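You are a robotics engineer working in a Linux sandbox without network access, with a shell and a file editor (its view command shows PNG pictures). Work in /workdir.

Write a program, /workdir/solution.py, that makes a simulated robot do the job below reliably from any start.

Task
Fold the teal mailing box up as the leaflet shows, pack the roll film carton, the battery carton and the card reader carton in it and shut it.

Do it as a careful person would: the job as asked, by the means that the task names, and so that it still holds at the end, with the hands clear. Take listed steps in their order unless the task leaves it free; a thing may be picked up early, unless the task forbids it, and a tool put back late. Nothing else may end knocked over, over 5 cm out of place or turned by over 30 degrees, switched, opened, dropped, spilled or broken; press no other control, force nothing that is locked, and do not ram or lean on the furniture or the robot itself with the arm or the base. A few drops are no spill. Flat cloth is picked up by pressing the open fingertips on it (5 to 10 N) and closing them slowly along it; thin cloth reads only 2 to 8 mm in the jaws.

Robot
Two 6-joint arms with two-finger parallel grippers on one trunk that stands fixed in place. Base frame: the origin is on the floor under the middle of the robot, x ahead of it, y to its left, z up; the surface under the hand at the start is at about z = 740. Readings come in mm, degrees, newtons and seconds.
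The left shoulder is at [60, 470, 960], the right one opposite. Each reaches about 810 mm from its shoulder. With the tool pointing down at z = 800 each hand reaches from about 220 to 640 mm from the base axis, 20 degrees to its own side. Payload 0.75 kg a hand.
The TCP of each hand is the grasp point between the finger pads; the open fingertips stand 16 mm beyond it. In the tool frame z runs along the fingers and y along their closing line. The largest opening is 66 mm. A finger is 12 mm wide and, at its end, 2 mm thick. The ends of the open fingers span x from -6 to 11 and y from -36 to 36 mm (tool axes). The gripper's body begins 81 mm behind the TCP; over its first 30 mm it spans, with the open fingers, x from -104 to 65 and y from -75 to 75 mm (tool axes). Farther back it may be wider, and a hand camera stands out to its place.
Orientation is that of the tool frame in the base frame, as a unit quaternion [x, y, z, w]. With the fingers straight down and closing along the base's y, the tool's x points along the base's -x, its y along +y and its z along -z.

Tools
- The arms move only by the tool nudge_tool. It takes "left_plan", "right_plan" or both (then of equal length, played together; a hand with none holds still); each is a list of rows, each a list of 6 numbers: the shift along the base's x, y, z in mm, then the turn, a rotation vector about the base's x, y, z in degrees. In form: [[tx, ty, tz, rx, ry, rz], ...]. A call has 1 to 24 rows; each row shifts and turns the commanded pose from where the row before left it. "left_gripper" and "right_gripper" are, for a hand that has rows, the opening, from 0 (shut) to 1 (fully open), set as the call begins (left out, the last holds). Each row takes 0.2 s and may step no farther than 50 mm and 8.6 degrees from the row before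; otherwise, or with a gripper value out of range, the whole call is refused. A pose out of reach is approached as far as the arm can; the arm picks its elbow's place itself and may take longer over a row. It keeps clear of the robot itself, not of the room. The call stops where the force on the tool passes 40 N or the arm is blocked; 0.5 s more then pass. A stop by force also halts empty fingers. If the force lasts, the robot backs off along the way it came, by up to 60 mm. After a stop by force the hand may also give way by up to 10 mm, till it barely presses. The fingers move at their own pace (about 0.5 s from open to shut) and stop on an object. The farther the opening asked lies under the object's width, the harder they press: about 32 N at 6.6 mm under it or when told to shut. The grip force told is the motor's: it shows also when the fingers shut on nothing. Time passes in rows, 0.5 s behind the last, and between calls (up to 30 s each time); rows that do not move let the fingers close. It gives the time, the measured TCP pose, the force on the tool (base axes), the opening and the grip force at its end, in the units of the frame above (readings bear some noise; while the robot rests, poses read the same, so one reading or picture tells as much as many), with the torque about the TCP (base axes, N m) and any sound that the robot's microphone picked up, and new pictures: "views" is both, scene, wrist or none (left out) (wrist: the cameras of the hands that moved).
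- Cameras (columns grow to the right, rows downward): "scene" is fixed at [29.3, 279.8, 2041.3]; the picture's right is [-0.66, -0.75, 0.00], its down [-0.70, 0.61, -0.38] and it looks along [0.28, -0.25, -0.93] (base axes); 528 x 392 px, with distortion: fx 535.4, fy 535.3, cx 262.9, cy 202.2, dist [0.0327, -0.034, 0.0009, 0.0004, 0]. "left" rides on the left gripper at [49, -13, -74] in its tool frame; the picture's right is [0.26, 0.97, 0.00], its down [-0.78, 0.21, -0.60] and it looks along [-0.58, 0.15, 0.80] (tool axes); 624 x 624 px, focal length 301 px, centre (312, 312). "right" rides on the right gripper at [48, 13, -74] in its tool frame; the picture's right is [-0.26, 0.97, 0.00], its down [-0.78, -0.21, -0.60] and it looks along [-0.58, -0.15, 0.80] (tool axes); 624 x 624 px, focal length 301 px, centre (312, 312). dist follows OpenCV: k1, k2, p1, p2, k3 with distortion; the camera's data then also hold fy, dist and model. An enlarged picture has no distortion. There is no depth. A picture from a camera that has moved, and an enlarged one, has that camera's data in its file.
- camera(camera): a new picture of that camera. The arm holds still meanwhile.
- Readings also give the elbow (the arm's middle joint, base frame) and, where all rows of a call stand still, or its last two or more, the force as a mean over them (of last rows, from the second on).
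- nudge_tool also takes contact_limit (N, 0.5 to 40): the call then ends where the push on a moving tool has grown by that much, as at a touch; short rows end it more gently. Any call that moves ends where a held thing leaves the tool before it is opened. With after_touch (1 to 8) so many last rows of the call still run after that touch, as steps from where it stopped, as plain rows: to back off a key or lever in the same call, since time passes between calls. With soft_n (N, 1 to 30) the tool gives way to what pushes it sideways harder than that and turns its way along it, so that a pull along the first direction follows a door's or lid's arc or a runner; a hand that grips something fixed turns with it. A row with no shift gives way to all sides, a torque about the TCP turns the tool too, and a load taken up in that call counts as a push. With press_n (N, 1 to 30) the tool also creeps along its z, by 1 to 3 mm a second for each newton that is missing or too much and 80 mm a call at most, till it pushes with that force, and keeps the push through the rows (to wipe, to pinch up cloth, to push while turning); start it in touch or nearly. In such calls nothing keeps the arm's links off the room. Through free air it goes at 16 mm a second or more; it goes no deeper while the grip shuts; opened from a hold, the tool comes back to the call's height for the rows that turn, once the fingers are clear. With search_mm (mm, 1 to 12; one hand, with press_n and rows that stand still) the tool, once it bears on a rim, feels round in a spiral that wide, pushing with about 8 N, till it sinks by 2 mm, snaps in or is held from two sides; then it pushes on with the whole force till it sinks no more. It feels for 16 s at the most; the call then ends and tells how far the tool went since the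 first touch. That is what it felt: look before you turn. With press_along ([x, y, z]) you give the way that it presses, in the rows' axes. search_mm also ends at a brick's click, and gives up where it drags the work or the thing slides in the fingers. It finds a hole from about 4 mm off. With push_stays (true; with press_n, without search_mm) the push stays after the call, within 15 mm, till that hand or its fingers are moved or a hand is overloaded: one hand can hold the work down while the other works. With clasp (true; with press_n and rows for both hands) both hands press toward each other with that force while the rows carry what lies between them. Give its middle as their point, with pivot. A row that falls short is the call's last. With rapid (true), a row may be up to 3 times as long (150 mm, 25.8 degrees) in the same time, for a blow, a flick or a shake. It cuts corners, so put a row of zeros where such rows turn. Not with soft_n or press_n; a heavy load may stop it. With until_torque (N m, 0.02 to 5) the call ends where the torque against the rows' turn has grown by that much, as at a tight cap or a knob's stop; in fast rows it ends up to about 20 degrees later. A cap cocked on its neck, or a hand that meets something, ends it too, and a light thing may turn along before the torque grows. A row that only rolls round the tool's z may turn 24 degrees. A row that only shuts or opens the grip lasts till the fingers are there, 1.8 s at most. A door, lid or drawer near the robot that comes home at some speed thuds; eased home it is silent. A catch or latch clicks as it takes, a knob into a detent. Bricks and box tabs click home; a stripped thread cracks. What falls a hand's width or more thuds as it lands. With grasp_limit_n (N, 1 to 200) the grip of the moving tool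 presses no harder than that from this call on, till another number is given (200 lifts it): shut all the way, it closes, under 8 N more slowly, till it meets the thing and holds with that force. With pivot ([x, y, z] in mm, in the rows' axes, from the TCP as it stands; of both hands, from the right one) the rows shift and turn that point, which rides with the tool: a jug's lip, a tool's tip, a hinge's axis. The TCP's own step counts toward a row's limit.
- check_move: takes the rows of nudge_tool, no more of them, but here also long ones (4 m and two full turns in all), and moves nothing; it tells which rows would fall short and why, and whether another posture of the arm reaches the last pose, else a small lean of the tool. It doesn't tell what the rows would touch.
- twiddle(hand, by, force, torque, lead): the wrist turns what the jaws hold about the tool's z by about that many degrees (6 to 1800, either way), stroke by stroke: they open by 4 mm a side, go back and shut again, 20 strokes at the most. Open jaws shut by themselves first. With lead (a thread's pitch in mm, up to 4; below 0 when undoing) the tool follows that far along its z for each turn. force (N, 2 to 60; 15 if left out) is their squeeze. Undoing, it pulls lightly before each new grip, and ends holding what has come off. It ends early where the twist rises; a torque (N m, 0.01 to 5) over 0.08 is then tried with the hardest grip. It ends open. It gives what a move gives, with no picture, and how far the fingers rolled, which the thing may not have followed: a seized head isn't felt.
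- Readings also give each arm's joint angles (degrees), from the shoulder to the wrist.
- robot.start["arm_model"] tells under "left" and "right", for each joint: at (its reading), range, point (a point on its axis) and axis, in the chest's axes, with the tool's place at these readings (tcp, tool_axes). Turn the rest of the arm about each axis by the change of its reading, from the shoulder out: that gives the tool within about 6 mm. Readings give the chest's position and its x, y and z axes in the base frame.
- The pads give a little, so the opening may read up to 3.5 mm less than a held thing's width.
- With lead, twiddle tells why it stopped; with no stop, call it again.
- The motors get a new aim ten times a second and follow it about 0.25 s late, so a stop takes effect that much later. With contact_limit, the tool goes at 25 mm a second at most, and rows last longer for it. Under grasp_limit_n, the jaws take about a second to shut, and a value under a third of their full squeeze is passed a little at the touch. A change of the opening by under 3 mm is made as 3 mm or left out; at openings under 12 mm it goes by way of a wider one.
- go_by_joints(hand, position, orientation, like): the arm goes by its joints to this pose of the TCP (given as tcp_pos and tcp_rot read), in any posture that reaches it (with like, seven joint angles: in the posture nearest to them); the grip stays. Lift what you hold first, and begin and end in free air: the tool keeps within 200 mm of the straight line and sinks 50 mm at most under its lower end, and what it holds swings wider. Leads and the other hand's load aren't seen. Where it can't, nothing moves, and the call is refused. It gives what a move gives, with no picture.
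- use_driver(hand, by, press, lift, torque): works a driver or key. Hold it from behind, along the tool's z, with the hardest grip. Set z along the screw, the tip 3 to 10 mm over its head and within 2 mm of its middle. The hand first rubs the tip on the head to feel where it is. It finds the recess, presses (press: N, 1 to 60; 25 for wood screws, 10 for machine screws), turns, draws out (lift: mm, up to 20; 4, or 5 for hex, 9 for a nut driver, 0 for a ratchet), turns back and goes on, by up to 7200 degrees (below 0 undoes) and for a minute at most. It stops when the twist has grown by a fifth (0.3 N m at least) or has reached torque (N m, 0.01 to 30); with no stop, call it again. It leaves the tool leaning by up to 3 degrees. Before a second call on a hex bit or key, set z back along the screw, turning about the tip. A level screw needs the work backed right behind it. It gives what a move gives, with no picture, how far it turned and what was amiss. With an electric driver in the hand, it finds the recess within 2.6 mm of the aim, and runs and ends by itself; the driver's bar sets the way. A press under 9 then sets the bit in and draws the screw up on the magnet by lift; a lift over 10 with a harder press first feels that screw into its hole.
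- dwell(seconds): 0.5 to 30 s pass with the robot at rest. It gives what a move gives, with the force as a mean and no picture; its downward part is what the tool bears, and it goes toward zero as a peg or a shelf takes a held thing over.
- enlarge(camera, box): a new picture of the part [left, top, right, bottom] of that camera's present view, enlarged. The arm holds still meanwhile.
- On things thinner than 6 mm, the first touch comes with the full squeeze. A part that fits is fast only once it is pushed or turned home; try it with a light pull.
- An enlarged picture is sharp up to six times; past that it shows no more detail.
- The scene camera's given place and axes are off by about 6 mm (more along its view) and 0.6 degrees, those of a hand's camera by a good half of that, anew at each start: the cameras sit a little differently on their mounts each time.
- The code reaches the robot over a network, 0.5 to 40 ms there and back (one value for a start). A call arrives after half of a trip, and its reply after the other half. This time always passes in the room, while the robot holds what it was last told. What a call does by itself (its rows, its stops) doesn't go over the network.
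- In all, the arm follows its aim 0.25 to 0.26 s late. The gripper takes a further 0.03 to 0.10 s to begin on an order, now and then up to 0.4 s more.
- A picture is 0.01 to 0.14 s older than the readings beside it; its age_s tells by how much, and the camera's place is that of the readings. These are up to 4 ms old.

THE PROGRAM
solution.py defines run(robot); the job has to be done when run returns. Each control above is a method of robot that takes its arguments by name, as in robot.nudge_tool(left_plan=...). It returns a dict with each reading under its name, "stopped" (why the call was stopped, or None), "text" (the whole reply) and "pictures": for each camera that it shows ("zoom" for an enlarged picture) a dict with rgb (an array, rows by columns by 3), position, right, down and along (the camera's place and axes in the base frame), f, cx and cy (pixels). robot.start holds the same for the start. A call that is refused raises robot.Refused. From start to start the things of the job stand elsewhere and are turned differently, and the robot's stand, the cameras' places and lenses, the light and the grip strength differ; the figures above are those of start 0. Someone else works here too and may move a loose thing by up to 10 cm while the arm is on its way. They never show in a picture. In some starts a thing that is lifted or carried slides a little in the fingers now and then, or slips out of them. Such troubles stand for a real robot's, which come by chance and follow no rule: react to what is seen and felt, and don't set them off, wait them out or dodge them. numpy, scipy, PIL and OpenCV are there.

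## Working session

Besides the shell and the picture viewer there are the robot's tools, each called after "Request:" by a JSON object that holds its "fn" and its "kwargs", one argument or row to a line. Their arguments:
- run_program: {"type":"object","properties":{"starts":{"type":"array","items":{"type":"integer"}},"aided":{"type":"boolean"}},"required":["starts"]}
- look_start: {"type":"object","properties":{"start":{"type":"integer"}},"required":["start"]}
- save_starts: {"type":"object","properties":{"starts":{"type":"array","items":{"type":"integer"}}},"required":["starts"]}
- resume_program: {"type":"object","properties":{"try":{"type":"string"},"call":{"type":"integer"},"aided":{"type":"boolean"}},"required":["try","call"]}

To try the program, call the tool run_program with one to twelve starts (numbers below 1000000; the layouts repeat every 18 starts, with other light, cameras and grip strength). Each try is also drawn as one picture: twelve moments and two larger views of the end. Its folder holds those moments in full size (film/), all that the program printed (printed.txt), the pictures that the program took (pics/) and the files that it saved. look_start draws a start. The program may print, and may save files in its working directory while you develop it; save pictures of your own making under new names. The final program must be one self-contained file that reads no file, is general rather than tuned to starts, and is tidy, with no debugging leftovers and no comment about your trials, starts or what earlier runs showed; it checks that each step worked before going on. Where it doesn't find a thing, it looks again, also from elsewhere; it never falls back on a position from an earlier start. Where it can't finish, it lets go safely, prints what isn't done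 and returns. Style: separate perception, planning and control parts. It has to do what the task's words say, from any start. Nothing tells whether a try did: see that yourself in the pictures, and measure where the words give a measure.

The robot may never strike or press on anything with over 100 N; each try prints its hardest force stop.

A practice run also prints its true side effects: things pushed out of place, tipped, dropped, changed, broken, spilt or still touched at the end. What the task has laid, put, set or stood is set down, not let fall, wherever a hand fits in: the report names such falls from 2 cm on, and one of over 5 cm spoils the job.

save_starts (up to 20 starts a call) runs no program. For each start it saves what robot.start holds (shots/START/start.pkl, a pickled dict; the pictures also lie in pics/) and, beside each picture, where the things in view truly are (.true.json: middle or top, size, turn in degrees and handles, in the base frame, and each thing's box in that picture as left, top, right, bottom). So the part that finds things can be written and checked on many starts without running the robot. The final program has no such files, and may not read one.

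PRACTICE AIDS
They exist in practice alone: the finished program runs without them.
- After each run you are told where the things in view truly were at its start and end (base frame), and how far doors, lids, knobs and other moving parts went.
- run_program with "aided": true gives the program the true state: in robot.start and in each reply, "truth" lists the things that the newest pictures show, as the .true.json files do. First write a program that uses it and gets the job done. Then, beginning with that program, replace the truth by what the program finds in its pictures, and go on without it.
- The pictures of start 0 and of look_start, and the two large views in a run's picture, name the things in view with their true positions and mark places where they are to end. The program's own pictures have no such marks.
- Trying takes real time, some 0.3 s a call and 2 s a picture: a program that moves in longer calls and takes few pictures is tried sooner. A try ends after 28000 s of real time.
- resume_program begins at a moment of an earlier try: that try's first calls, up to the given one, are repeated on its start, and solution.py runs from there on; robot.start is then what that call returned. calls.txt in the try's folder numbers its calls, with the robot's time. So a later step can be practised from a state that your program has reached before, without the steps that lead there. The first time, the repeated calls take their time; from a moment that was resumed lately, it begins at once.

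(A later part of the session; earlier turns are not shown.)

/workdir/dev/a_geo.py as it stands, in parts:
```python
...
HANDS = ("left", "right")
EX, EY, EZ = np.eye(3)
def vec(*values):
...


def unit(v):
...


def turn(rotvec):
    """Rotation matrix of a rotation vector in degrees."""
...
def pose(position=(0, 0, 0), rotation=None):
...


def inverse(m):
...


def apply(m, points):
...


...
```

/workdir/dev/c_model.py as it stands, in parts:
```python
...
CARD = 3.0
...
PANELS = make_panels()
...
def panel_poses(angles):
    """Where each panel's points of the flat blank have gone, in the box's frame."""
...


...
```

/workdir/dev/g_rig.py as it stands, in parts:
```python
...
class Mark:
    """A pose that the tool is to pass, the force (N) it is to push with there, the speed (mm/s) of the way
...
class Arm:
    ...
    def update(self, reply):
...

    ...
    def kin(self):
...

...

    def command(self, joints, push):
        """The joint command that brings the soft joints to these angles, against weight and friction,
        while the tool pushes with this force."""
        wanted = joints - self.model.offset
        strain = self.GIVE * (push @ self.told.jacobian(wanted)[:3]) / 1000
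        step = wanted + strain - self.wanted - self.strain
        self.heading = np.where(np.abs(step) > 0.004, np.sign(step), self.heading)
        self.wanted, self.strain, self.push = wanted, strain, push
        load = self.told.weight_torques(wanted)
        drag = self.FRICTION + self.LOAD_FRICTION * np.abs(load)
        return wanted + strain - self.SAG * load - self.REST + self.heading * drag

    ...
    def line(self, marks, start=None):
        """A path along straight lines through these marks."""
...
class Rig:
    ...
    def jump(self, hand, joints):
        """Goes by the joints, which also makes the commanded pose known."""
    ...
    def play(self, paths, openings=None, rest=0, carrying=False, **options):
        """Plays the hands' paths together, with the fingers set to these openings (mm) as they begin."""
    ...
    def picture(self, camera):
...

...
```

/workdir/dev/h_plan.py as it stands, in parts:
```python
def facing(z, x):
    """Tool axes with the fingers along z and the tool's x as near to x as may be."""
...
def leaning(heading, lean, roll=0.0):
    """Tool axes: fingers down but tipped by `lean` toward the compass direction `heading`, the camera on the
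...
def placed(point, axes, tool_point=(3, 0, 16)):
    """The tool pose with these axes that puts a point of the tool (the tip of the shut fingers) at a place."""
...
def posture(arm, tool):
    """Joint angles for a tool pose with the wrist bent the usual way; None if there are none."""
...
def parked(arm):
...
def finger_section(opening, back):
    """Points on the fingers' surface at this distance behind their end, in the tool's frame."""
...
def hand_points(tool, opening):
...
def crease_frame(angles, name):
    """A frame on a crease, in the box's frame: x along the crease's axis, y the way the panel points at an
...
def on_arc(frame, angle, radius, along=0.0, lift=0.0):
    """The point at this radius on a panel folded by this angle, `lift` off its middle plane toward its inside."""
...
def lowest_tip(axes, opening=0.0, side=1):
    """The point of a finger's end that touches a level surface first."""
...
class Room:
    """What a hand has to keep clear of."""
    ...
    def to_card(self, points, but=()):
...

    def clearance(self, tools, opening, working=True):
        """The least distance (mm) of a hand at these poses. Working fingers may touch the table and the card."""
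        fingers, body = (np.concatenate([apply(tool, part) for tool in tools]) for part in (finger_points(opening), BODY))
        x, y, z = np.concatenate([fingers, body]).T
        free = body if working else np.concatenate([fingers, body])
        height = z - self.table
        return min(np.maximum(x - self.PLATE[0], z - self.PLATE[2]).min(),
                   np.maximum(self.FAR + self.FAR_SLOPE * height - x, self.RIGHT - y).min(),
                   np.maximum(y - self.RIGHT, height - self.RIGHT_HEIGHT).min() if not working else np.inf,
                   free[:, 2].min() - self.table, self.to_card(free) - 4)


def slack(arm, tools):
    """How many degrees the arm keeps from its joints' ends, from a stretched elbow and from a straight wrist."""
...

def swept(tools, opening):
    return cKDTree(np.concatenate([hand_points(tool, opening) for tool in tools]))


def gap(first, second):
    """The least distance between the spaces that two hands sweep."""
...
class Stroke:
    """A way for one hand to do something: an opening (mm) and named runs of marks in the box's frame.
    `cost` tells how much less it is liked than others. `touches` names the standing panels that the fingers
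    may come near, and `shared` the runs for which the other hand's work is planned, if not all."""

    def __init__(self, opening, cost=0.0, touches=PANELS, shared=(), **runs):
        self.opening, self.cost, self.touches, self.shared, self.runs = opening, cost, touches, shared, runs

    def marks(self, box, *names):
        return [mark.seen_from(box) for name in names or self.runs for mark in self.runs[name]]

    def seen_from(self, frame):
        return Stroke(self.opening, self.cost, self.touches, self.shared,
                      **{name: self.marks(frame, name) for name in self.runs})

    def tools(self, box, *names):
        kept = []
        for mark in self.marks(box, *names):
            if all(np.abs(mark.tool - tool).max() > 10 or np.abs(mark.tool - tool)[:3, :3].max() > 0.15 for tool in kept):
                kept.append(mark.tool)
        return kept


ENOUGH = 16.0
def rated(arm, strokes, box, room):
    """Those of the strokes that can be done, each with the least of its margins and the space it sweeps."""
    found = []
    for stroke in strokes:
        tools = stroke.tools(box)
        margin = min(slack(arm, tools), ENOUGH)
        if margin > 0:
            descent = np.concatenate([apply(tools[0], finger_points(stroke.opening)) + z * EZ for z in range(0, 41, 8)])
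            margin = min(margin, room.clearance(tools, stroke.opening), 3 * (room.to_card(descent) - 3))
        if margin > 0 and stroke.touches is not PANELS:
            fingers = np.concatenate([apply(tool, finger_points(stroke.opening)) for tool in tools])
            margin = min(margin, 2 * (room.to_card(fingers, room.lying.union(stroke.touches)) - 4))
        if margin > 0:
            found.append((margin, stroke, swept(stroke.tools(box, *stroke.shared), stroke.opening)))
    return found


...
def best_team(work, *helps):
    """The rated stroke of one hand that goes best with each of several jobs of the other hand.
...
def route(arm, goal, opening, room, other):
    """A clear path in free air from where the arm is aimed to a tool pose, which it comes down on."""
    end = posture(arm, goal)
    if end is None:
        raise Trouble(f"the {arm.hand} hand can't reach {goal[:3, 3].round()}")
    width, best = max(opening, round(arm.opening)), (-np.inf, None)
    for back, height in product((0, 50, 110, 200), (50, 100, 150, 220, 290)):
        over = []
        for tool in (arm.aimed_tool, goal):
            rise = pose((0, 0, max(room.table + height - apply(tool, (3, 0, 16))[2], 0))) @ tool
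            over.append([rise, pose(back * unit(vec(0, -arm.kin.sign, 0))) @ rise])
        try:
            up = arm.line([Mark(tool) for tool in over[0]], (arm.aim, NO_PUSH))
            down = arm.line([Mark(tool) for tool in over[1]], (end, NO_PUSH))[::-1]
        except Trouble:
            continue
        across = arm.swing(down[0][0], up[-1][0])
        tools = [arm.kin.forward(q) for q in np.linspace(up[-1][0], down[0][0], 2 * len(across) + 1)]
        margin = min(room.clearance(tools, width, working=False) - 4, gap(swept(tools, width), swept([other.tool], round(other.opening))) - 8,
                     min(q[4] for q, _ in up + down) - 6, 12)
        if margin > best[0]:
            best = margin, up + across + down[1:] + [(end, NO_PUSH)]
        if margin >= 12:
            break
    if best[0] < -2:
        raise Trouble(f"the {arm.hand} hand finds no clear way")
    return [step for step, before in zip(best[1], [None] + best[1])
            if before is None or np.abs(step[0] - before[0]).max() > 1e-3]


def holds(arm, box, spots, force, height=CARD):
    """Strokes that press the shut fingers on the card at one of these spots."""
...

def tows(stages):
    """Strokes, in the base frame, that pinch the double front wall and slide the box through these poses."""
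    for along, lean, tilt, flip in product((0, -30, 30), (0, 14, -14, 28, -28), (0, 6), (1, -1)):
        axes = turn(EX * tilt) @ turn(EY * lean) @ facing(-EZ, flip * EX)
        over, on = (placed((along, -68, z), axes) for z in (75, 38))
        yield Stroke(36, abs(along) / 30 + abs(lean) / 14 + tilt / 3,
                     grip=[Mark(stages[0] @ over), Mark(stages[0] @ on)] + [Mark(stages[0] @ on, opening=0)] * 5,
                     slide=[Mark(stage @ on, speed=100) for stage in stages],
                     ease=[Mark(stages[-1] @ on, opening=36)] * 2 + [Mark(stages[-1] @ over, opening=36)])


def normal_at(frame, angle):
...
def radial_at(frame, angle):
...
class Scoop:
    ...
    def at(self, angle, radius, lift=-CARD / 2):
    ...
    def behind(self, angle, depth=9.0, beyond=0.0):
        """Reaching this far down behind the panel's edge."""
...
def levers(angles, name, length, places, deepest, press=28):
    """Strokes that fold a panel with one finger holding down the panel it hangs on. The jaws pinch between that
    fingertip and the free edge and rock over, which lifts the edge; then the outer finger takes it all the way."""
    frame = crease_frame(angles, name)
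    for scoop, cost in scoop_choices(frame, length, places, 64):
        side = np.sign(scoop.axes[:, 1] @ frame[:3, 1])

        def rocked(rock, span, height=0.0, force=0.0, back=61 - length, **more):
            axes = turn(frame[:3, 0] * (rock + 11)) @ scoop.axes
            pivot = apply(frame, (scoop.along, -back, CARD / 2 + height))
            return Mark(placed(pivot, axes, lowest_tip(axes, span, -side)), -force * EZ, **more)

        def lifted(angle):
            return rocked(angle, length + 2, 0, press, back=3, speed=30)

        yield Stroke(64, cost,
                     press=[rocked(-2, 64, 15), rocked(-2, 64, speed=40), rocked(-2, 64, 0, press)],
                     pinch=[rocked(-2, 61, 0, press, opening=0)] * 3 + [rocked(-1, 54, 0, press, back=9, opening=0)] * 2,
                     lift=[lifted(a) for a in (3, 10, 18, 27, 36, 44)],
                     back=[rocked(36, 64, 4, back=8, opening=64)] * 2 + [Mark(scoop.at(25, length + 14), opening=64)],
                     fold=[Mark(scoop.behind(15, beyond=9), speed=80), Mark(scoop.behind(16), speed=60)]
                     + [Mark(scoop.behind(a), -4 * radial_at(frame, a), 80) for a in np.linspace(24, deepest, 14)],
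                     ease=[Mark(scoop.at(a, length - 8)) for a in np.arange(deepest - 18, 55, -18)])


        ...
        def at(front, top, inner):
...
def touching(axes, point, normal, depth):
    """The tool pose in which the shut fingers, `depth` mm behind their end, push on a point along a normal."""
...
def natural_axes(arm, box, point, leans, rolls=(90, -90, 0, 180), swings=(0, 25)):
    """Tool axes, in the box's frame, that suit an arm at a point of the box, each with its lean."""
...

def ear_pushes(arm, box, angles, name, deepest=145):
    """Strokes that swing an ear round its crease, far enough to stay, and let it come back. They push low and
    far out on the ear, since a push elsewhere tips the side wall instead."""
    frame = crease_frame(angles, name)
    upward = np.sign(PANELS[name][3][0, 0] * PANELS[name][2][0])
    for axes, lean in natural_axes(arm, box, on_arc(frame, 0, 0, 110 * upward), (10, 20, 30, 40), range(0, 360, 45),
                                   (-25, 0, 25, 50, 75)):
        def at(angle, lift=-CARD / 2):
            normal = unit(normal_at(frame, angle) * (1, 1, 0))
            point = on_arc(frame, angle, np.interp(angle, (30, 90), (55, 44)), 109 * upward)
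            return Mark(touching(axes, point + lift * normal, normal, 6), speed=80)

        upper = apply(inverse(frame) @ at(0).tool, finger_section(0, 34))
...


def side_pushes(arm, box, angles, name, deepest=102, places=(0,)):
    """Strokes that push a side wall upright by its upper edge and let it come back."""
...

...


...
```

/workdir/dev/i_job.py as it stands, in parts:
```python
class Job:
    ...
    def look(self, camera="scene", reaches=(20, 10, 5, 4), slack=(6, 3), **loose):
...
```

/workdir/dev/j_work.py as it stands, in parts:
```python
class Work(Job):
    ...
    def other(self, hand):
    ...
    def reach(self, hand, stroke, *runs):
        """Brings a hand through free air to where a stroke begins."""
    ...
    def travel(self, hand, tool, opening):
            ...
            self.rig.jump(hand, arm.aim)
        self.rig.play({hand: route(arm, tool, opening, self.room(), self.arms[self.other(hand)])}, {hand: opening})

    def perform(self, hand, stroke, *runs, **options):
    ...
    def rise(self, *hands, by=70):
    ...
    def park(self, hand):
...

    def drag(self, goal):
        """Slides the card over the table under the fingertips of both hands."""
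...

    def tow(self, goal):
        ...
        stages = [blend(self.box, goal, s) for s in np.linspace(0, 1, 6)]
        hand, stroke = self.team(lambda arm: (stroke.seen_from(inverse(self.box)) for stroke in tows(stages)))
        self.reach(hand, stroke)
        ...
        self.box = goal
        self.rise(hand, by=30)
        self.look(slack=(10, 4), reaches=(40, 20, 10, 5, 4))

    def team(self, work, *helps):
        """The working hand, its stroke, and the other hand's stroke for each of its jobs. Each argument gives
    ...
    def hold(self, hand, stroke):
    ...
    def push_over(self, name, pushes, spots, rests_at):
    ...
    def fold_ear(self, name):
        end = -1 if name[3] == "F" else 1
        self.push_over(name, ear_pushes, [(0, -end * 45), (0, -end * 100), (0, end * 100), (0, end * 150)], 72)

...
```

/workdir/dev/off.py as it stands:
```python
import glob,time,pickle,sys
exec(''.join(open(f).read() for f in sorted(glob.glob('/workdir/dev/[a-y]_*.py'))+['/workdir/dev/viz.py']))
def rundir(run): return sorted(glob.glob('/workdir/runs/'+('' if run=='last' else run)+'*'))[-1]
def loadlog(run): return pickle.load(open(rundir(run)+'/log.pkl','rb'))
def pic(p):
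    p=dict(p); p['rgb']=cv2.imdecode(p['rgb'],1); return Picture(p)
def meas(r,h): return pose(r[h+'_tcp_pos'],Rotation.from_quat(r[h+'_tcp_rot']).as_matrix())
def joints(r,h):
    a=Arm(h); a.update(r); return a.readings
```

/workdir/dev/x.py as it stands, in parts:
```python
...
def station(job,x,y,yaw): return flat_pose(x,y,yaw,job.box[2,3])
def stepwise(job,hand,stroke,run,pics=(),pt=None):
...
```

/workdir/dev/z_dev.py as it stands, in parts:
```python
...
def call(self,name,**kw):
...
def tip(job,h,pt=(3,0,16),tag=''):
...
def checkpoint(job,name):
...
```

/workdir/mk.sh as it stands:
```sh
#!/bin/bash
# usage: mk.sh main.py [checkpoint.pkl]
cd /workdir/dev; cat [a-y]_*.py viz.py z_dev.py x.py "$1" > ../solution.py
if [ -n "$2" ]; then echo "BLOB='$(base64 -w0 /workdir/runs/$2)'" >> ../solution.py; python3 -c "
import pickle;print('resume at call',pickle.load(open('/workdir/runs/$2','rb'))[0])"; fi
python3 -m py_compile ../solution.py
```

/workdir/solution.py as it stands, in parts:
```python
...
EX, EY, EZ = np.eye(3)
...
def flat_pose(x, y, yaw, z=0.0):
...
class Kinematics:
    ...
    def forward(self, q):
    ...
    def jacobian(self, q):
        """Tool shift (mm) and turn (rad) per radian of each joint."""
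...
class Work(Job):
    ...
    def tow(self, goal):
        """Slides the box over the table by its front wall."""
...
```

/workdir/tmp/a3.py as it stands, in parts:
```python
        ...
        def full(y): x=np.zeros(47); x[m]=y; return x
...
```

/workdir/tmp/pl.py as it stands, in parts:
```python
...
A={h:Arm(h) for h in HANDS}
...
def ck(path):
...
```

```bash
cd /workdir
python3 - <<'E'
s=open('dev/h_plan.py').read()
s=s.replace('''        margin = min(slack(arm, tools), ENOUGH)
        if margin > 0:
''','''        margin = min(slack(arm, tools), ENOUGH)
        if margin > 0:
            margin = min(margin, strained_slack(arm, max(stroke.marks(box), key=lambda mark: mark.push @ mark.push),
                                                stroke.opening))
        if margin > 0:
''')
s=s.replace('''def swept(tools, opening):''','''def strained_slack(arm, mark, opening):
    """A push is made by aiming beyond the mark. That aim, too, has to be in reach and clear of the robot."""
    q = posture(arm, mark.tool)
    if q is None:
        return -99.0
    q = q + arm.strain_of(q, mark.push)
    x, _, z = hand_points(arm.kin.forward(q), opening).T
    return min(3 * (arm.kin.margin(q) - 2), np.maximum(x - Room.PLATE[0], z - Room.PLATE[2]).min())


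def swept(tools, opening):''')
s=s.replace('''                     + [Mark(scoop.behind(a), -4 * radial_at(frame, a), 80) for a in np.linspace(24, deepest, 14)],
                     ease=[Mark(scoop.at(a, length - 8)) for a in np.arange(deepest - 18, 55, -18)])''','''                     + [Mark(scoop.behind(a), 5 * normal_at(frame, a) - 3 * radial_at(frame, a), 80)
                        for a in np.linspace(24, deepest, deepest // 13)]
                     + [Mark(scoop.behind(deepest), -18 * EZ)] * 2 * (deepest > 160),
                     ease=[Mark(scoop.behind(a)) for a in np.arange(deepest - 18, 0.59 * deepest - 35, -18)])''')
open('dev/h_plan.py','w').write(s)
s=open('dev/g_rig.py').read()
s=s.replace('''    def command(self, joints, push):''','''    def strain_of(self, joints, push):
        return self.GIVE * (push @ self.kin.jacobian(joints)[:3]) / 1000

    def command(self, joints, push):''').replace("strain = self.GIVE * (push @ self.told.jacobian(wanted)[:3]) / 1000","strain = self.strain_of(joints, push)")
open('dev/g_rig.py','w').write(s)
E
cat > tmp/l11.py <<'E'
exec(open('tmp/pl.py').read())
st=ck('038_start5/ck_seated.pkl'); an=st['angles']; z=st['box'][2,3]
def best(box,work,help,h='left',o='right'):
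    room=Room(box,an); W=rated(A[h],work(A[h]),box,room); H=rated(A[o],help(A[o]),box,room)
    w,*S=best_team(W,H) if W and H else (-np.inf,)
    return len(W),len(H),w,S
spots=[(0,40),(0,20),(0,0)]
for name,L,places,deep in (('wingR',45,(-207,-195),172),('wingL',45,(207,195),172),('flap',44.5,(0,-30,30),110)):
    print(name)
    for yaw in (-20,-10,0,10):
        out=[]
        for x in (310,330,350,370,390,410):
            box=flat_pose(x,40+abs(yaw)*1.0,yaw,z)
            a,b,w,S=best(box,lambda arm: levers(an,name,L,places,deep),lambda arm: holds(arm,box,spots,26))
            out.append(f'{x}:{a}/{b}/{w:.0f}')
        print(yaw,' '.join(out))
    an[name]=92
E
python3 tmp/l11.py 2>&1 | cut -c1-200
```

```text
wingR
-20 310:0/57/-inf 330:0/51/-inf 350:0/42/-inf 370:0/32/-inf 390:0/21/-inf 410:0/13/-inf
-10 310:0/69/-inf 330:0/63/-inf 350:0/53/-inf 370:0/43/-inf 390:0/33/-inf 410:0/21/-inf
0 310:2/77/5 330:2/73/4 350:0/64/-inf 370:0/54/-inf 390:0/43/-inf 410:0/31/-inf
10 310:3/71/10 330:3/71/9 350:3/59/8 370:2/51/-1 390:0/37/-inf 410:0/21/-inf
wingL
-20 310:15/57/10 330:18/51/10 350:18/42/9 370:18/32/7 390:16/21/6 410:3/13/1
-10 310:0/69/-inf 330:1/63/-1 350:14/53/8 370:18/43/9 390:18/33/8 410:18/21/5
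0 310:0/77/-inf 330:0/73/-inf 350:0/64/-inf 370:0/54/-inf 390:11/43/8 410:17/31/7
10 310:0/71/-inf 330:0/71/-inf 350:0/59/-inf 370:0/51/-inf 390:0/37/-inf 410:4/21/-1
flap
-20 310:6/57/9 330:4/51/7 350:3/42/5 370:1/32/5 390:0/21/-inf 410:0/13/-inf
-10 310:10/69/12 330:8/63/12 350:7/53/10 370:6/43/7 390:3/33/5 410:1/21/3
0 310:8/77/14 330:8/73/13 350:9/64/12 370:8/54/11 390:7/43/8 410:6/31/6
10 310:6/71/13 330:8/71/12 350:9/59/11 370:9/51/9 390:12/37/7 410:13/21/4
```

```bash
cd /workdir && cat > tmp/lay.py <<'E'
import json,glob,numpy as np,cv2
img=np.full((3*430,6*330,3),255,np.uint8)
for k in range(18):
    T={}
    for f in glob.glob(f'shots/{k}/pics/*.true.json'):
        for t in json.load(open(f))['things']: T[t['name']]=t
    print(k,{n[-14:]:(t['centre'][:2],t.get('yaw'),t.get('size'),t.get('tilt')) for n,t in T.items() if n in('mail order leaflet','mail order work board','teal mailing box')})
E
python3 tmp/lay.py | cut -c1-260; ls tmp/*.png | head -30
```

```text
0 {'al mailing box': ([409.0, 68.0], -37.0, [173.0, 143.0, 3.0], 0), 'der work board': ([408.0, -290.0], 8.0, [130.0, 260.0, 8.0], 0)}
1 {'al mailing box': ([360.0, 111.0], -12.0, [173.0, 143.0, 3.0], 0)}
2 {'al mailing box': ([366.0, 97.0], -34.0, [173.0, 143.0, 3.0], 0), 'der work board': ([493.0, -216.0], -100.0, [130.0, 260.0, 8.0], 0)}
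3 {'al mailing box': ([429.0, -24.0], 10.0, [173.0, 143.0, 3.0], 0), 'der work board': ([459.0, -291.0], 84.0, [130.0, 260.0, 8.0], 0)}
4 {'al mailing box': ([487.0, 131.0], 26.0, [173.0, 143.0, 3.0], 0)}
5 {'al mailing box': ([352.0, 77.0], -2.0, [173.0, 143.0, 3.0], 0), ' order leaflet': ([633.0, 101.0], -103.0, [420.0, 193.0, 265.0], 0)}
6 {'al mailing box': ([329.0, 103.0], -32.0, [173.0, 143.0, 3.0], 0), 'der work board': ([453.0, -212.0], 81.0, [130.0, 260.0, 8.0], 0)}
7 {'al mailing box': ([304.0, 108.0], -18.0, [173.0, 143.0, 3.0], 0), 'der work board': ([417.0, -248.0], -104.0, [130.0, 260.0, 8.0], 0)}
8 {'al mailing box': ([382.0, 172.0], -18.0, [173.0, 143.0, 3.0], 0), 'der work board': ([425.0, -135.0], 77.0, [130.0, 260.0, 8.0], 0)}
9 {'al mailing box': ([394.0, 89.0], -24.0, [173.0, 143.0, 3.0], 0), 'der work board': ([378.0, -265.0], 85.0, [130.0, 260.0, 8.0], 0)}
10 {'al mailing box': ([398.0, 139.0], 28.0, [173.0, 143.0, 3.0], 0), 'der work board': ([470.0, -188.0], -69.0, [130.0, 260.0, 8.0], 0)}
11 {'al mailing box': ([389.0, 128.0], 2.0, [173.0, 143.0, 3.0], 0), 'der work board': ([496.0, -153.0], 108.0, [130.0, 260.0, 8.0], 0)}
12 {'al mailing box': ([437.0, 149.0], -8.0, [173.0, 143.0, 3.0], 0), 'der work board': ([417.0, -226.0], 0.0, [130.0, 260.0, 8.0], 0)}
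13 {'al mailing box': ([341.0, 126.0], -11.0, [173.0, 143.0, 3.0], 0), 'der work board': ([417.0, -158.0], 89.0, [130.0, 260.0, 8.0], 0)}
14 {'al mailing box': ([398.0, 127.0], 25.0, [173.0, 143.0, 3.0], 0), 'der work board': ([458.0, -160.0], 99.0, [130.0, 260.0, 8.0], 0)}
15 {'al mailing box': ([346.0, 163.0], -180.0, [173.0, 143.0, 3.0], 0), 'der work board': ([413.0, -211.0], -83.0, [130.0, 260.0, 8.0], 0)}
16 {'al mailing box': ([400.0, 106.0], -1.0, [173.0, 143.0, 3.0], 0), 'der work board': ([464.0, -164.0], 88.0, [130.0, 260.0, 8.0], 0)}
17 {'al mailing box': ([329.0, 125.0], 13.0, [173.0, 143.0, 3.0], 0), 'der work board': ([397.0, -196.0], -88.0, [130.0, 260.0, 8.0], 0)}
tmp/a.png
tmp/b.png
tmp/c.png
tmp/mos.png
tmp/scenes0.png
tmp/scenes1.png
tmp/t.png
```

```bash
cd /workdir && python3 - <<'E'
s=open('dev/h_plan.py').read()
s=s.replace('''    def clearance(self, tools, opening, working=True):
        """The least distance (mm) of a hand at these poses. Working fingers may touch the table and the card."""''','''    def clearance(self, tools, opening, working=True, but=()):
        """The least distance (mm) of a hand at these poses. Working fingers may touch the table and the card."""''').replace("self.to_card(free) - 4)","self.to_card(free, but) - 4)")
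s=s.replace('''    may come near, and `shared` the runs for which the other hand's work is planned, if not all."""

    def __init__(self, opening, cost=0.0, touches=PANELS, shared=(), **runs):
        self.opening, self.cost, self.touches, self.shared, self.runs = opening, cost, touches, shared, runs
''','''    may come near, `moves` the panels that will have left their place, and `shared` the runs for which the other
    hand's work is planned, if not all."""

    def __init__(self, opening, cost=0.0, touches=PANELS, moves=(), shared=(), **runs):
        self.opening, self.cost, self.runs = opening, cost, runs
        self.touches, self.moves, self.shared = touches, moves, shared
''').replace("return Stroke(self.opening, self.cost, self.touches, self.shared,","return Stroke(self.opening, self.cost, self.touches, self.moves, self.shared,")
s=s.replace("margin = min(margin, room.clearance(tools, stroke.opening), 3 * (room.to_card(descent) - 3))","margin = min(margin, room.clearance(tools, stroke.opening, but=stroke.moves), 3 * (room.to_card(descent) - 3))")
s+='''

COVER = ("back", "lid", "flap", "wingL", "wingR")
LID_CREASE, FLAP_CREASE = PANELS["lid"][1][1], PANELS["flap"][1][1]


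def lid_lifts(angles):
    """Strokes that take the flap by its faces and raise the back wall and the lid with it."""
    for lean, flip, highest in product((0, 15, -15, 30, -30), (1, -1), (80, 70)):
        def at(back, flap, radius=22, **more):
            m = panel_poses(dict(back=back, flap=flap))["flap"]
            axes = m[:3, :3] @ turn(EZ * lean) @ facing(-EY, flip * EX)
            return Mark(placed(apply(m, (0, FLAP_CREASE + radius, CARD / 2)), axes), speed=120, **more)

        back, flap = angles["back"] + 0.7 * angles["lid"], angles["flap"] + 0.3 * angles["lid"]
        rests = 0.59 * (highest - 16)
        yield Stroke(36, abs(lean) / 15 + (80 - highest) / 3, moves=COVER,
                     grip=[at(back, flap, 65), at(back, flap)] + [at(back, flap, opening=0)] * 3,
                     lift=[at(a, np.interp(a, (0, 45, 80), (flap, 55, 42))) for a in np.linspace(back, highest, 8)[1:]]
                     + [at(a, 50) for a in np.linspace(highest, rests, 4)[1:]],
                     ease=[at(rests, 50, opening=36)] * 2 + [at(rests, 50, 65, opening=36)])


SHUT_FINGERS = np.concatenate([finger_section(0, back) for back in range(0, 50, 2)])


def against(m, axes, y, end):
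    """The tool pose in which the shut fingers touch the outer face of a panel (pose m) that ends at `end`,
    their tip at `y`."""
    tool = placed(apply(m, (0, y, 0)), axes)
    points = apply(inverse(m) @ tool, SHUT_FINGERS)
    return pose(-points[points[:, 1] <= end, 2].max() * m[:3, 2]) @ tool


def lid_pushes(angles):
    """Strokes that push the lid over from behind till the wings are inside the side walls, and then slide down
    it toward its crease, from where they can back the box up."""
    for lean, swing, roll in product((30, 38), (0, 20, -20), (0, 90, 180, -90)):
        def at(back, lid, radius, force=0.0, clear=0.0):
            m = panel_poses(dict(back=back, lid=lid))["lid"]
            tool = against(m, leaning(swing - 90, lean, roll), LID_CREASE + radius, FLAP_CREASE + 1)
            return Mark(pose(-clear * EY) @ tool, force * m[:3, 2], 120)

        back, lid = angles["back"], angles["lid"]
        yield Stroke(0, abs(swing) / 20 + (roll != 0), moves=COVER,
                     lift=[at(back, lid, 108, clear=-45), at(back, lid, 108)]
                     + [at(a, lid, 108, 2) for a in np.linspace(back, 91, 6)[1:]],
                     fold=[at(91, a, 105, 3) for a in np.linspace(lid, 54, 7)[1:]],
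                     slide=[at(91, 54, radius, 330 / radius) for radius in (85, 65, 50, 40)],
                     tuck=[at(90, a, 40, 8) for a in np.linspace(54, 76, 5)[1:]])


def flap_pushes(angles, force=20):
    """Strokes that first hold the box by its front wall, and then push the flap in behind that wall."""
    for lean, swing, roll in product((35, 45), (0, 20, -20), (0, 90, 180, -90)):
        axes = leaning(swing + 90, lean, roll)

        def at(lid, flap, radius=28, clear=0.0):
            m = panel_poses(dict(back=90, lid=lid, flap=flap))["flap"]
            push = np.interp(flap, (angles["flap"], 105), (0, 300 / radius))
            return Mark(pose(-clear * m[:3, 2]) @ against(m, axes, FLAP_CREASE + radius, np.inf), push * m[:3, 2], 60)

        over, on = (placed((0, -68, z), axes, lowest_tip(axes)) for z in (72, 57.5))
        yield Stroke(0, abs(swing) / 20 + (roll != 0), moves=COVER,
                     press=[Mark(over), Mark(on, speed=40), Mark(on, force * vec(0, 0.3, -1))],
                     hop=[Mark(on), Mark(pose((0, -45, 30)) @ on), Mark(pose((0, -45, 85)) @ on),
                          at(54, angles["flap"], clear=14)],
                     fold=[at(54, angles["flap"]), at(55, 70), at(57, 85), at(59, 97), at(61, 105)],
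                     tuck=[at(a, 105, radius) for a, radius in ((65, 28), (69, 28), (73, 26), (76, 22))],
                     ease=[Mark(at(76, 105, 22).tool), Mark(pose((0, -25, 15)) @ at(76, 105, 22).tool)])
'''
open('dev/h_plan.py','w').write(s)
s=open('dev/j_work.py').read()
s=s.replace('''        self.rig.play({hand: route(arm, tool, opening, self.room(), self.arms[self.other(hand)])}, {hand: opening})
''','''        self.rig.play({hand: route(arm, tool, opening, self.room(), self.arms[self.other(hand)])}, {hand: opening})
''')
s+='''
    def lever(self, name, length, places, deepest):
        hand, stroke, holding = self.team(lambda arm: levers(self.angles, name, length, places, deepest),
                                          self.holding([(0, 40), (0, 20), (0, 0)]))
        self.hold(self.other(hand), holding)
        self.reach(hand, stroke)
        self.perform(hand, stroke, "press")
        self.perform(hand, stroke, "pinch", grasp_limit_n=15); tip(self,hand,tag='pinch')
        self.perform(hand, stroke, "lift"); tip(self,hand,tag='lift')
        self.perform(hand, stroke, "back", grasp_limit_n=200)
        self.perform(hand, stroke, "fold", rest=1); tip(self,hand,tag='fold')
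        self.perform(hand, stroke, "ease"); tip(self,hand,tag='ease')
        self.angles[name] = 0.59 * (deepest - 16)
        self.rise(*HANDS)

    def fold_wing(self, name):
        self.lever(name, 45, np.sign(PANELS[name][2][1]) * vec(207, 195), 172)

    def fold_flap(self):
        self.lever("flap", 44.5, (0, -30, 30), 108)

    def raise_lid(self):
        hand, stroke, holding = self.team(lambda arm: lid_lifts(self.angles), self.holding([(0, 20), (0, 0)], 15))
        self.hold(self.other(hand), holding)
        self.reach(hand, stroke)
        self.perform(hand, stroke, "grip"); tip(self,hand,tag='grip')
        stepwise(self, hand, stroke, "lift")
        self.perform(hand, stroke, "ease"); tip(self,hand,tag='ease')
        self.angles.update(back=35)
        self.rise(*HANDS, by=40)

    def together(self, run, **strokes):
        paths = {hand: self.arms[hand].line(stroke.marks(self.box, run)) for hand, stroke in strokes.items()}
        count = max(map(len, paths.values()))
        self.rig.play({hand: [path[(i + 1) * len(path) // count - 1 if (i + 1) * len(path) >= count else 0]
                              for i in range(count)] for hand, path in paths.items()}, rest=1)

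    def close_lid(self):
        hand, stroke, flap = self.team(lambda arm: lid_pushes(self.angles), lambda arm: flap_pushes(self.angles))
        helper = self.other(hand)
        self.reach(helper, flap)
        self.perform(helper, flap, "press"); tip(self,helper,tag='hold')
        self.reach(hand, stroke)
        for run in ("lift", "fold", "slide"):
            stepwise(self, hand, stroke, run)
        self.rig.picture('scene')
        self.perform(helper, flap, "hop"); tip(self,helper,tag='hop')
        stepwise(self, helper, flap, "fold")
        self.rig.picture(helper)
        self.together("tuck", **{hand: stroke, helper: flap}); tip(self,hand,tag='tuck'); tip(self,helper,tag='tuck')
        self.perform(helper, flap, "ease"); tip(self,helper,tag='ease')
        self.angles.update(back=90, lid=76, flap=100, earBL=90, earBR=90)
        self.rise(*HANDS, by=40)
'''
open('dev/j_work.py','w').write(s)
E
cat > dev/m1.py <<'E'
def main(job):
    ONLY.extend(['back','lid','flap','wingR','wingL'])
    job.park('left'); job.tow(station(job,345,60,-20))
    job.fold_wing('wingL')
    job.park('left'); job.tow(station(job,330,45,0))
    job.fold_flap(); job.look(flap=15,wingL=10)
    checkpoint(job,'flap')
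    job.raise_lid(); job.park('left'); job.park('right'); job.look(back=15,lid=10,flap=10)
    checkpoint(job,'raised')
    if 'DRY' in os.environ: job.close_lid()
E
./mk.sh m1.py 044_start5/ck_wingR.pkl; DRY=1 python3 dry.py
```

```text
resume at call 262Traceback (most recent call last):
  File "/workdir/dry.py", line 19, in <module>
    run(R()); print('calls',N[0],'sim s',round(T[0]))
    ~~~^^^^^
  File "<string>", line 1704, in run
  File "<string>", line 1728, in main
  File "<string>", line 1628, in close_lid
  File "<string>", line 701, in picture
KeyError: 'scene'
```

```bash
cd /workdir && python3 - <<'E'
s=open('dev/j_work.py').read()
s=s.replace('''    def drag(self, goal):''','''    def withdraw(self):
        """Takes both hands away to their own sides."""
        paths = {}
        for hand, arm in self.arms.items():
            if arm.adrift:
                self.rig.jump(hand, arm.aim)
            if np.abs(arm.aim - parked(arm)).max() > 3:
                paths[hand] = route(arm, arm.kin.forward(parked(arm)), 0, self.room(), None)
        if paths:
            self.rig.play(paths)

    def drag(self, goal):''')
s=s.replace("hand, stroke = self.team(lambda arm: (stroke.seen_from(inverse(self.box)) for stroke in tows(stages)))","hand, stroke = self.team(lambda arm: (stroke.seen_from(inverse(self.box)) for stroke in tows(arm, stages)))")
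s=s.replace('''        self.rise(hand, by=30)
        self.look(slack=(10, 4), reaches=(40, 20, 10, 5, 4))''','''        self.withdraw()
        self.look(slack=(10, 4), reaches=(40, 20, 10, 5, 4))''')
s=s.replace('''        self.angles[name] = 0.59 * (deepest - 16)
        self.rise(*HANDS)''','''        self.angles[name] = 0.59 * (deepest - 16)
        self.rise(*HANDS, by=30)
        self.withdraw()''')
s=s.replace('''        self.angles.update(back=35)
        self.rise(*HANDS, by=40)''','''        self.angles.update(back=35)
        self.rise(*HANDS, by=30)
        self.withdraw()''')
s=s.replace("self.rig.picture('scene')","self.rig.call('camera',camera='scene')").replace("self.rig.picture(helper)","self.rig.call('camera',camera=helper)")
open('dev/j_work.py','w').write(s)
s=open('dev/h_plan.py').read()
s=s.replace("def tows(stages):","def tows(arm, stages):").replace("""        yield Stroke(36, abs(along) / 30 + abs(lean) / 14 + tilt / 3,""","""        yield Stroke(36, abs(along) / 30 + abs(lean) / 14 + tilt / 3 + 5 * (arm.kin.sign * stages[0][1, 1] < 0),""")
s=s.replace('''        margin = min(room.clearance(tools, width, working=False) - 4, gap(swept(tools, width), swept([other.tool], round(other.opening))) - 8,
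                     min(q[4] for q, _ in up + down) - 6, 12)''','''        margin = min(room.clearance(tools, width, working=False) - 4, min(q[4] for q, _ in up + down) - 6, 12)
        if other:
            margin = min(margin, gap(swept(tools, width), swept([other.tool], round(other.opening))) - 8)''')
open('dev/h_plan.py','w').write(s)
E
cat > dev/m1.py <<'E'
def main(job):
    ONLY.extend(['back','lid','flap','wingR','wingL'])
    job.withdraw(); job.tow(station(job,345,60,-20))
    job.fold_wing('wingL')
    job.tow(station(job,330,45,0))
    job.fold_flap(); job.look(flap=15,wingL=10)
    checkpoint(job,'flap')
    job.raise_lid(); job.look(back=15,lid=10,flap=10)
    checkpoint(job,'raised')
    if 'DRY' in os.environ: job.close_lid()
E
./mk.sh m1.py 044_start5/ck_wingR.pkl; DRY=1 python3 dry.py
```

```text
resume at call 262
calls 88 sim s 173
team right 16.0
team left 9.7
team right 16.0
team left 12.0
team left 10.7
team left 15.0
real s 6
```

Request:
{"fn": "resume_program", "kwargs": {
  "try": "044_start5",
  "call": 262,
  "aided": true
}}

```text
start 5: the program ran to its end; ended at 732 s after 62 calls; force stops 0; side effects: none; picture: runs/045_start5/film.png
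truly, at the start (base frame, mm): teal mailing box middle [352.0, 77.0, 741.0], turned -2.0 degrees; roll film carton middle [536.0, -252.0, 762.0], turned 82.0 degrees; teal mailing box inside top [352.0, 79.0, 743.0], turned -2.0 degrees; battery carton middle [453.0, -230.0, 759.0], turned 73.0 degrees; card reader carton middle [369.0, -217.0, 758.0], turned 81.0 degrees; teal mailing box front wall middle [348.0, -21.0, 741.0], turned to -0.0 degrees (shut 90.0, open 0.0); teal mailing box wall top middle [347.0, -51.0, 741.0], turned to -0.0 degrees (shut 90.0, open 0.0); teal mailing box left side middle [239.0, 82.0, 741.0], turned to -0.0 degrees (shut 90.0, open 0.0); teal mailing box right side middle [465.0, 73.0, 741.0], turned to -0.0 degrees (shut 90.0, open 0.0); teal mailing box back wall middle [356.0, 176.0, 741.0], turned to -0.0 degrees (shut 90.0, open 0.0); teal mailing box inner wall middle [345.0, -80.0, 741.0], turned to -0.0 degrees (shut 90.0, open 0.0); teal mailing box left front ear middle [235.0, -15.0, 741.0], turned to -0.0 degrees (shut 90.0, open 0.0); teal mailing box right front ear middle [461.0, -25.0, 741.0], turned to -0.0 degrees (shut 90.0, open 0.0); teal mailing box left back ear middle [243.0, 180.0, 741.0], turned to 0.0 degrees (shut 90.0, open 0.0); teal mailing box right back ear middle [469.0, 170.0, 741.0], turned to 0.0 degrees (shut 90.0, open 0.0); mail order leaflet middle [633.0, 101.0, 873.0], turned -103.0 degrees
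truly, at the end (base frame, mm): teal mailing box middle [329.0, 45.0, 741.0], turned -1.0 degrees; roll film carton middle [536.0, -252.0, 762.0], turned 82.0 degrees; teal mailing box inside top [329.0, 47.0, 743.0], turned -1.0 degrees; battery carton middle [453.0, -230.0, 759.0], turned 73.0 degrees; card reader carton middle [369.0, -217.0, 758.0], turned 81.0 degrees; teal mailing box lid flap middle [335.0, 289.0, 833.0], turned to 43.3 degrees (shut 90.0, open 0.0); yellow plug middle [439.0, -451.0, 747.0], turned -90.0 degrees; green plug middle [447.0, -414.0, 746.0], turned -90.0 degrees; blue plug middle [449.0, 560.0, 746.0], turned -90.0 degrees; white plug middle [450.0, -380.0, 745.0], turned -90.0 degrees; red plug middle [449.0, 600.0, 746.0], turned -90.0 degrees; teal mailing box left lid wing middle [251.0, 221.0, 796.0], turned to 90.5 degrees (shut 90.0, open 0.0); teal mailing box lid middle [333.0, 227.0, 777.0], turned to 30.5 degrees (shut 90.0, open 0.0); teal mailing box right lid wing middle [415.0, 217.0, 796.0], turned to 91.6 degrees (shut 90.0, open 0.0); mail order work board middle [453.0, -233.0, 744.0], turned 78.0 degrees; yellow lead middle [620.0, -450.0, 743.0]
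truly, parts that move: teal mailing box front wall turns from 90 (shut) to 0 (open) degrees: -0 at the start, -0 to 89.6 on the way, 89.6 at the end; teal mailing box wall top turns from 90 (shut) to 0 (open) degrees: -0 at the start, -0 to 84.1 on the way, 77.6 at the end; teal mailing box left side turns from 90 (shut) to 0 (open) degrees: -0 at the start, -0 to 89.1 on the way, 88.4 at the end; teal mailing box right side turns from 90 (shut) to 0 (open) degrees: -0 at the start, -0 to 89.1 on the way, 88.4 at the end; teal mailing box back wall turns from 90 (shut) to 0 (open) degrees: -0 at the start, -0.4 to 14.9 on the way, 1 at the end; teal mailing box inner wall turns from 90 (shut) to 0 (open) degrees: -0 at the start, -0 to 101.4 on the way, 101.4 at the end; teal mailing box left front ear turns from 90 (shut) to 0 (open) degrees: -0 at the start, -0 to -0 on the way, -0 at the end; teal mailing box right front ear turns from 90 (shut) to 0 (open) degrees: -0 at the start, -0 to -0 on the way, -0 at the end
```

```bash
cd /workdir && cut -c1-250 runs/045_start5/log.txt
```

```text
team right 16.0
#267 grip right tip [ -1.8 -68.2  36.6] err [-1.8 -0.2 -1.4] F [3.4 3.6 8. ] o 8.8 TRUE [300.0, 31.0, 742.0]1.0/0 wingR=92
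#268 slid right tip [ 16.6 -38.   38.5] err [-0.8  0.8  0.5] F [ -8.  -14.5   0.1] o 8.8 TRUE [342.0, 57.0, 743.0]-20.0/0 wingR=92
#272 fit scene share 0.85 n 326 box [345.9  60.5 739.5] -19.7 front=89 top=90 inner=90 sideL=89 earFL=89 earBL=70 sideR=89 wingR=92 earFR=89 earBR=73 TRUE [342.0, 57.0, 742.0]-20.0/0 wingR=92
team left 9.5
#275 hold right tip [-2.3  4.1  6. ] err [-0.9 -0.4  1.3] F [ 0.1  2.2 23.2] o 0.0 TRUE [342.0, 57.0, 741.0]-20.0/0 wingR=92
#278 pinch left tip [-101.2  212.1    4.1] err [-1.  -0.2 -0.2] F [-4.2 -1.6  8.2] o 51.0 TRUE [342.0, 56.0, 741.0]-20.0/0 wingL=3
#279 lift left tip [-96.4 212.   19.5] err [-1.1 -0.3 -1.2] F [-15.3   3.9  26.9] o 41.6 TRUE [342.0, 56.0, 741.0]-20.0/0 wingL=47
#281 fold left tip [-16.7 212.5  13.4] err [-1.1  0.2 -2.4] F [-1.2 -0.6 15.9] o 63.2 TRUE [343.0, 55.0, 741.0]-22.0/0 wingL=172
#282 ease left tip [-52.9 211.4  47.5] err [ 4.6 -0.9  2.8] F [ 8.3 -3.9 -3.4] o 63.6 TRUE [343.0, 55.0, 741.0]-22.0/0 wingL=91
team right 16.0
#288 grip right tip [ -1.  -67.3  38.1] err [-1.   0.7  0.1] F [ 0.  -2.1  5.6] o 9.0 TRUE [343.0, 57.0, 742.0]-21.0/0 wingL=91
#289 slid right tip [ 14.1 -84.   38.2] err [0.9 0.  0.2] F [ 3.1 15.3 -4.7] o 9.0 TRUE [329.0, 42.0, 742.0]-2.0/0 wingL=90
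#293 fit scene share 0.79 n 312 box [333.   45.5 739.5] -1.2 front=89 top=90 inner=90 sideL=89 wingL=91 earFL=89 earBL=70 sideR=89 wingR=92 earFR=89 earBR=73 TRUE [329.0, 42.0, 742.0]-2.0/0 wingL=90 wingR=92
team left 12.0
#295 hold right tip [-0.6  3.3  5.7] err [-0.7 -1.4  1. ] F [ 0.9  0.6 28.8] o 0.0 TRUE [329.0, 42.0, 741.0]-2.0/0 wingL=90 wingR=92
#298 pinch left tip [ -2.6 278.2   3.9] err [ 2.3  2.4 -0. ] F [5.6 1.8 9.2] o 47.6 TRUE [329.0, 42.0, 741.0]-2.0/0 flap=3 wingR=92
#299 lift left tip [ -2.4 272.7  19.3] err [ 2.5  1.9 -1.1] F [-5.4  9.4 22.6] o 41.6 TRUE [329.0, 42.0, 741.0]-2.0/0 flap=47 wingR=92
#301 fold left tip [ -1.4 215.4  44. ] err [ 3.5 -1.6  0.8] F [-3.6  5.3  3.7] o 64.2 TRUE [329.0, 42.0, 741.0]-2.0/0 wingL=90 flap=109 wingR=92
#302 ease left tip [ -0.8 258.5  28.4] err [ 4.1 -2.4  3.1] F [ 1.1 -1.   4. ] o 63.6 TRUE [329.0, 42.0, 741.0]-2.0/0 flap=54 wingR=92
#305 fit scene share 0.80 n 315 box [333.4  46.8 739.5] -1.2 front=89 top=90 inner=90 flap=53 sideL=89 wingL=90 earFL=90 earBL=70 sideR=89 wingR=92 earFR=89 earBR=73 TRUE [330.0, 43.0, 742.0]-2.0/0 wingL=90 flap=53 wingR=92
CHECKPOINT flap 305
team left 11.2
#307 hold right tip [-0.5  2.4  5.4] err [-0.6 -2.3  0.7] F [-4.5 -9.  17.4] o 0.0 TRUE [330.0, 43.0, 741.0]-2.0/0 wingL=90 wingR=92
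#310 grip left tip [  2.9 270.1  20.6] err [ 2.9 -0.8  1. ] F [-5.1  1.6  3.9] o 2.0 TRUE [330.0, 43.0, 741.0]-2.0/0 flap=54 wingR=92
#311 lift0 left tip [  2.8 262.5  59.7] err [ 2.8 -0.8  0.9] F [ 0.8  1.6 -6.8] o 2.0 TRUE [330.0, 43.0, 741.0]-2.0/0 back=8 lid=6 flap=52 wingR=92
#312 lift1 left tip [  3.5 245.8  96.4] err [ 3.5 -2.1  0.8] F [ 1.9 -1.7 -9.3] o 2.0 TRUE [330.0, 43.0, 741.0]-2.0/0 back=11 lid=17 flap=49 wingR=92
#313 lift2 left tip [  1.3 221.2 127.9] err [ 1.3 -4.5 -0.7] F [-6.6  0.7 -6.8] o 2.0 TRUE [329.0, 44.0, 742.0]-1.0/0 back=12 lid=32 flap=43 wingR=92
#314 lift3 left tip [  0.3 192.3 153.8] err [ 0.3 -5.1 -2.8] F [-6.8  4.  -8.9] o 2.0 TRUE [329.0, 45.0, 743.0]-1.0/2 back=13 lid=44 flap=41 wingR=92
#315 lift4 left tip [  2.1 162.9 174.4] err [ 2.1 -2.9 -4.6] F [ -6.7   6.7 -12.2] o 2.0 TRUE [329.0, 45.0, 746.0]-1.0/4 back=13 lid=54 flap=36 wingR=92
#316 lift5 left tip [  2.7 129.9 188.9] err [ 2.7 -0.4 -6. ] F [ -6.8  10.6 -12.6] o 2.0 TRUE [330.0, 46.0, 749.0]-1.0/6 back=14 lid=63 flap=30 wingR=92
#317 lift6 left tip [  4.9  93.2 195.8] err [ 4.9  1.  -7.8] F [ -9.9  17.3 -15. ] o 2.0 TRUE [330.0, 46.0, 752.0]-1.0/9 back=15 lid=74 flap=24 wingR=92
#318 lift7 left tip [  3.4 137.2 185.4] err [ 3.4 -0.7 -6. ] F [ 10.  -12.7  -6.2] o 2.0 TRUE [330.0, 47.0, 748.0]-1.0/6 back=15 lid=60 flap=36 wingR=92
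#319 lift8 left tip [  1.6 178.7 165.9] err [ 1.6 -3.4 -3.7] F [  7.5 -10.7  -5.8] o 2.0 TRUE [329.0, 46.0, 745.0]-1.0/3 back=15 lid=47 flap=37 wingR=92
#320 lift9 left tip [  1.6 215.4 136.4] err [ 1.6 -4.3 -1.2] F [ 6.7 -9.2 -5. ] o 2.0 TRUE [329.0, 45.0, 741.0]-1.0/0 back=14 lid=34 flap=39 wingR=92
#321 ease left tip [  4.5 220.2 181.7] err [ 4.5 -1.1  1.2] F [-0.4 -1.2 -4.8] o 36.0 TRUE [329.0, 45.0, 741.0]-1.0/0 lid=30 flap=43 wingR=92
#324 fit scene share 0.79 n 298 box [332.5  49.2 739.4] -0.9 front=89 top=90 inner=90 back=8 lid=22 flap=47 sideL=89 wingL=90 earFL=90 earBL=70 sideR=88 wingR=93 earFR=89 earBR=74 TRUE [329.0, 45.0, 741.0]-1.0/0 wingL=90 lid=30 flap=43 wingR=92
CHECKPOINT raised 324
real s 206
```

```bash
cd /workdir
python3 - <<'E'
s=open('dev/h_plan.py').read()
a=s.index('def ear_pushes'); b=s.index('def side_pushes')
s=s[:a]+'''def ear_pushes(arm, box, angles, name):
    """Strokes that swing an ear round its crease, far enough to stay, and let it come back. They push low and
    far out on the ear, since a push elsewhere tips the side wall instead. A back ear is pressed flat on the side
    wall: it has to stay square, or the back wall would jam under it."""
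    frame = crease_frame(angles, name)
    upward = np.sign(PANELS[name][3][0, 0] * PANELS[name][2][0])
    first, deepest, squeeze = (angles[name], 145, 0) if name[3] == "F" else (angles[name], 174, 11)
    for axes, lean in natural_axes(arm, box, on_arc(frame, 0, 0, 110 * upward), (10, 20, 30, 40), range(0, 360, 45),
                                   (-50, -25, 0, 25, 50, 75)):
        def at(angle, lift=-CARD / 2, force=0.0):
            normal = unit(normal_at(frame, angle) * (1, 1, 0))
            point = on_arc(frame, angle, np.interp(angle, (30, 90), (55, 44)), 109 * upward)
            return Mark(touching(axes, point + lift * normal, normal, 6), force * normal, 80)

        def at_upper_edge(angle):
            upper = apply(inverse(frame @ pose(rotation=turn(EX * angle))) @ at(angle).tool, finger_section(0, 34))
            return upper[:, 1].min(), upper[:, 2].max()

        lever, overhang = at_upper_edge(first)
        if (lever > 38 or first > 45) and overhang < 30:
            yield Stroke(0, max(52 - lever, 0) / 2 * (first < 45) + max(overhang - 15, 0) / 2
                         + max(at_upper_edge(deepest)[1], 0) * squeeze / 20, moves=[name],
                         fold=[at(first, -max(overhang, 0) - 13)] + [at(a) for a in np.linspace(first, deepest, 11)]
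                         + [at(deepest, force=squeeze)] * 2 * (squeeze > 0),
                         ease=[at(a) for a in np.arange(deepest - 25, 0.59 * deepest - 50, -22)])


'''+s[b:]
open('dev/h_plan.py','w').write(s)
s=open('dev/j_work.py').read()
s=s.replace('''        self.push_over(name, ear_pushes, [(0, -end * 45), (0, -end * 100), (0, end * 100), (0, end * 150)], 72)''','''        spots = [(0, -end * 45), (0, -end * 100), (0, end * 100), (0, end * 150)]
        if self.angles["front"] > 45:
            spots = [(x, y) for y in (0, -20) for x in (0, -35, 35)]
        self.push_over(name, ear_pushes, spots, 72 if end < 0 else 90)''')
open('dev/j_work.py','w').write(s)
E
cat > tmp/l14.py <<'E'
exec(open('tmp/pl.py').read())
st=ck('045_start5/ck_flap.pkl'); an=st['angles']; box=st['box']
for name in ('earBR','earBL'):
    team(box,an,lambda arm: ear_pushes(arm,box,an,name),lambda arm: holds(arm,box,[(x, y) for y in (0, -20) for x in (0, -35, 35)],24))
E
python3 tmp/l14.py
```

```text
[333.4  46.8] -1 left 125 [113] worth 3.8 9.6s
    left tip [47. 98. 20.] z [-0.  -0.5 -0.9] x [-0.7 -0.6  0.4] q [ 33.  33. 109.  51.  34.  31.] slack 23 cost 7.4 clear 17
    right tip [-35.   5.  17.] z [-0.   0.3 -0.9] x [-0.   0.9  0.3] q [ 62.  46.  78.  15.  39. 141.] slack 20 cost 2.5 gap 26
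[333.4  46.8] -1 right none
[333.4  46.8] -1 left 65 [113] worth 1.4 5.9s
    left tip [-51. 100.  21.] z [-0.2 -0.6 -0.8] x [-0.9  0.4  0. ] q [ 35.  30. 122.  70.  42. -47.] slack 27 cost 0.0 clear 9
    right tip [ 0.  4. 17.] z [ 0.   0.5 -0.9] x [0.  0.9 0.5] q [ 57.  46.  81.  27.  31. 130.] slack 20 cost 1.4 gap 18
[333.4  46.8] -1 right none
```

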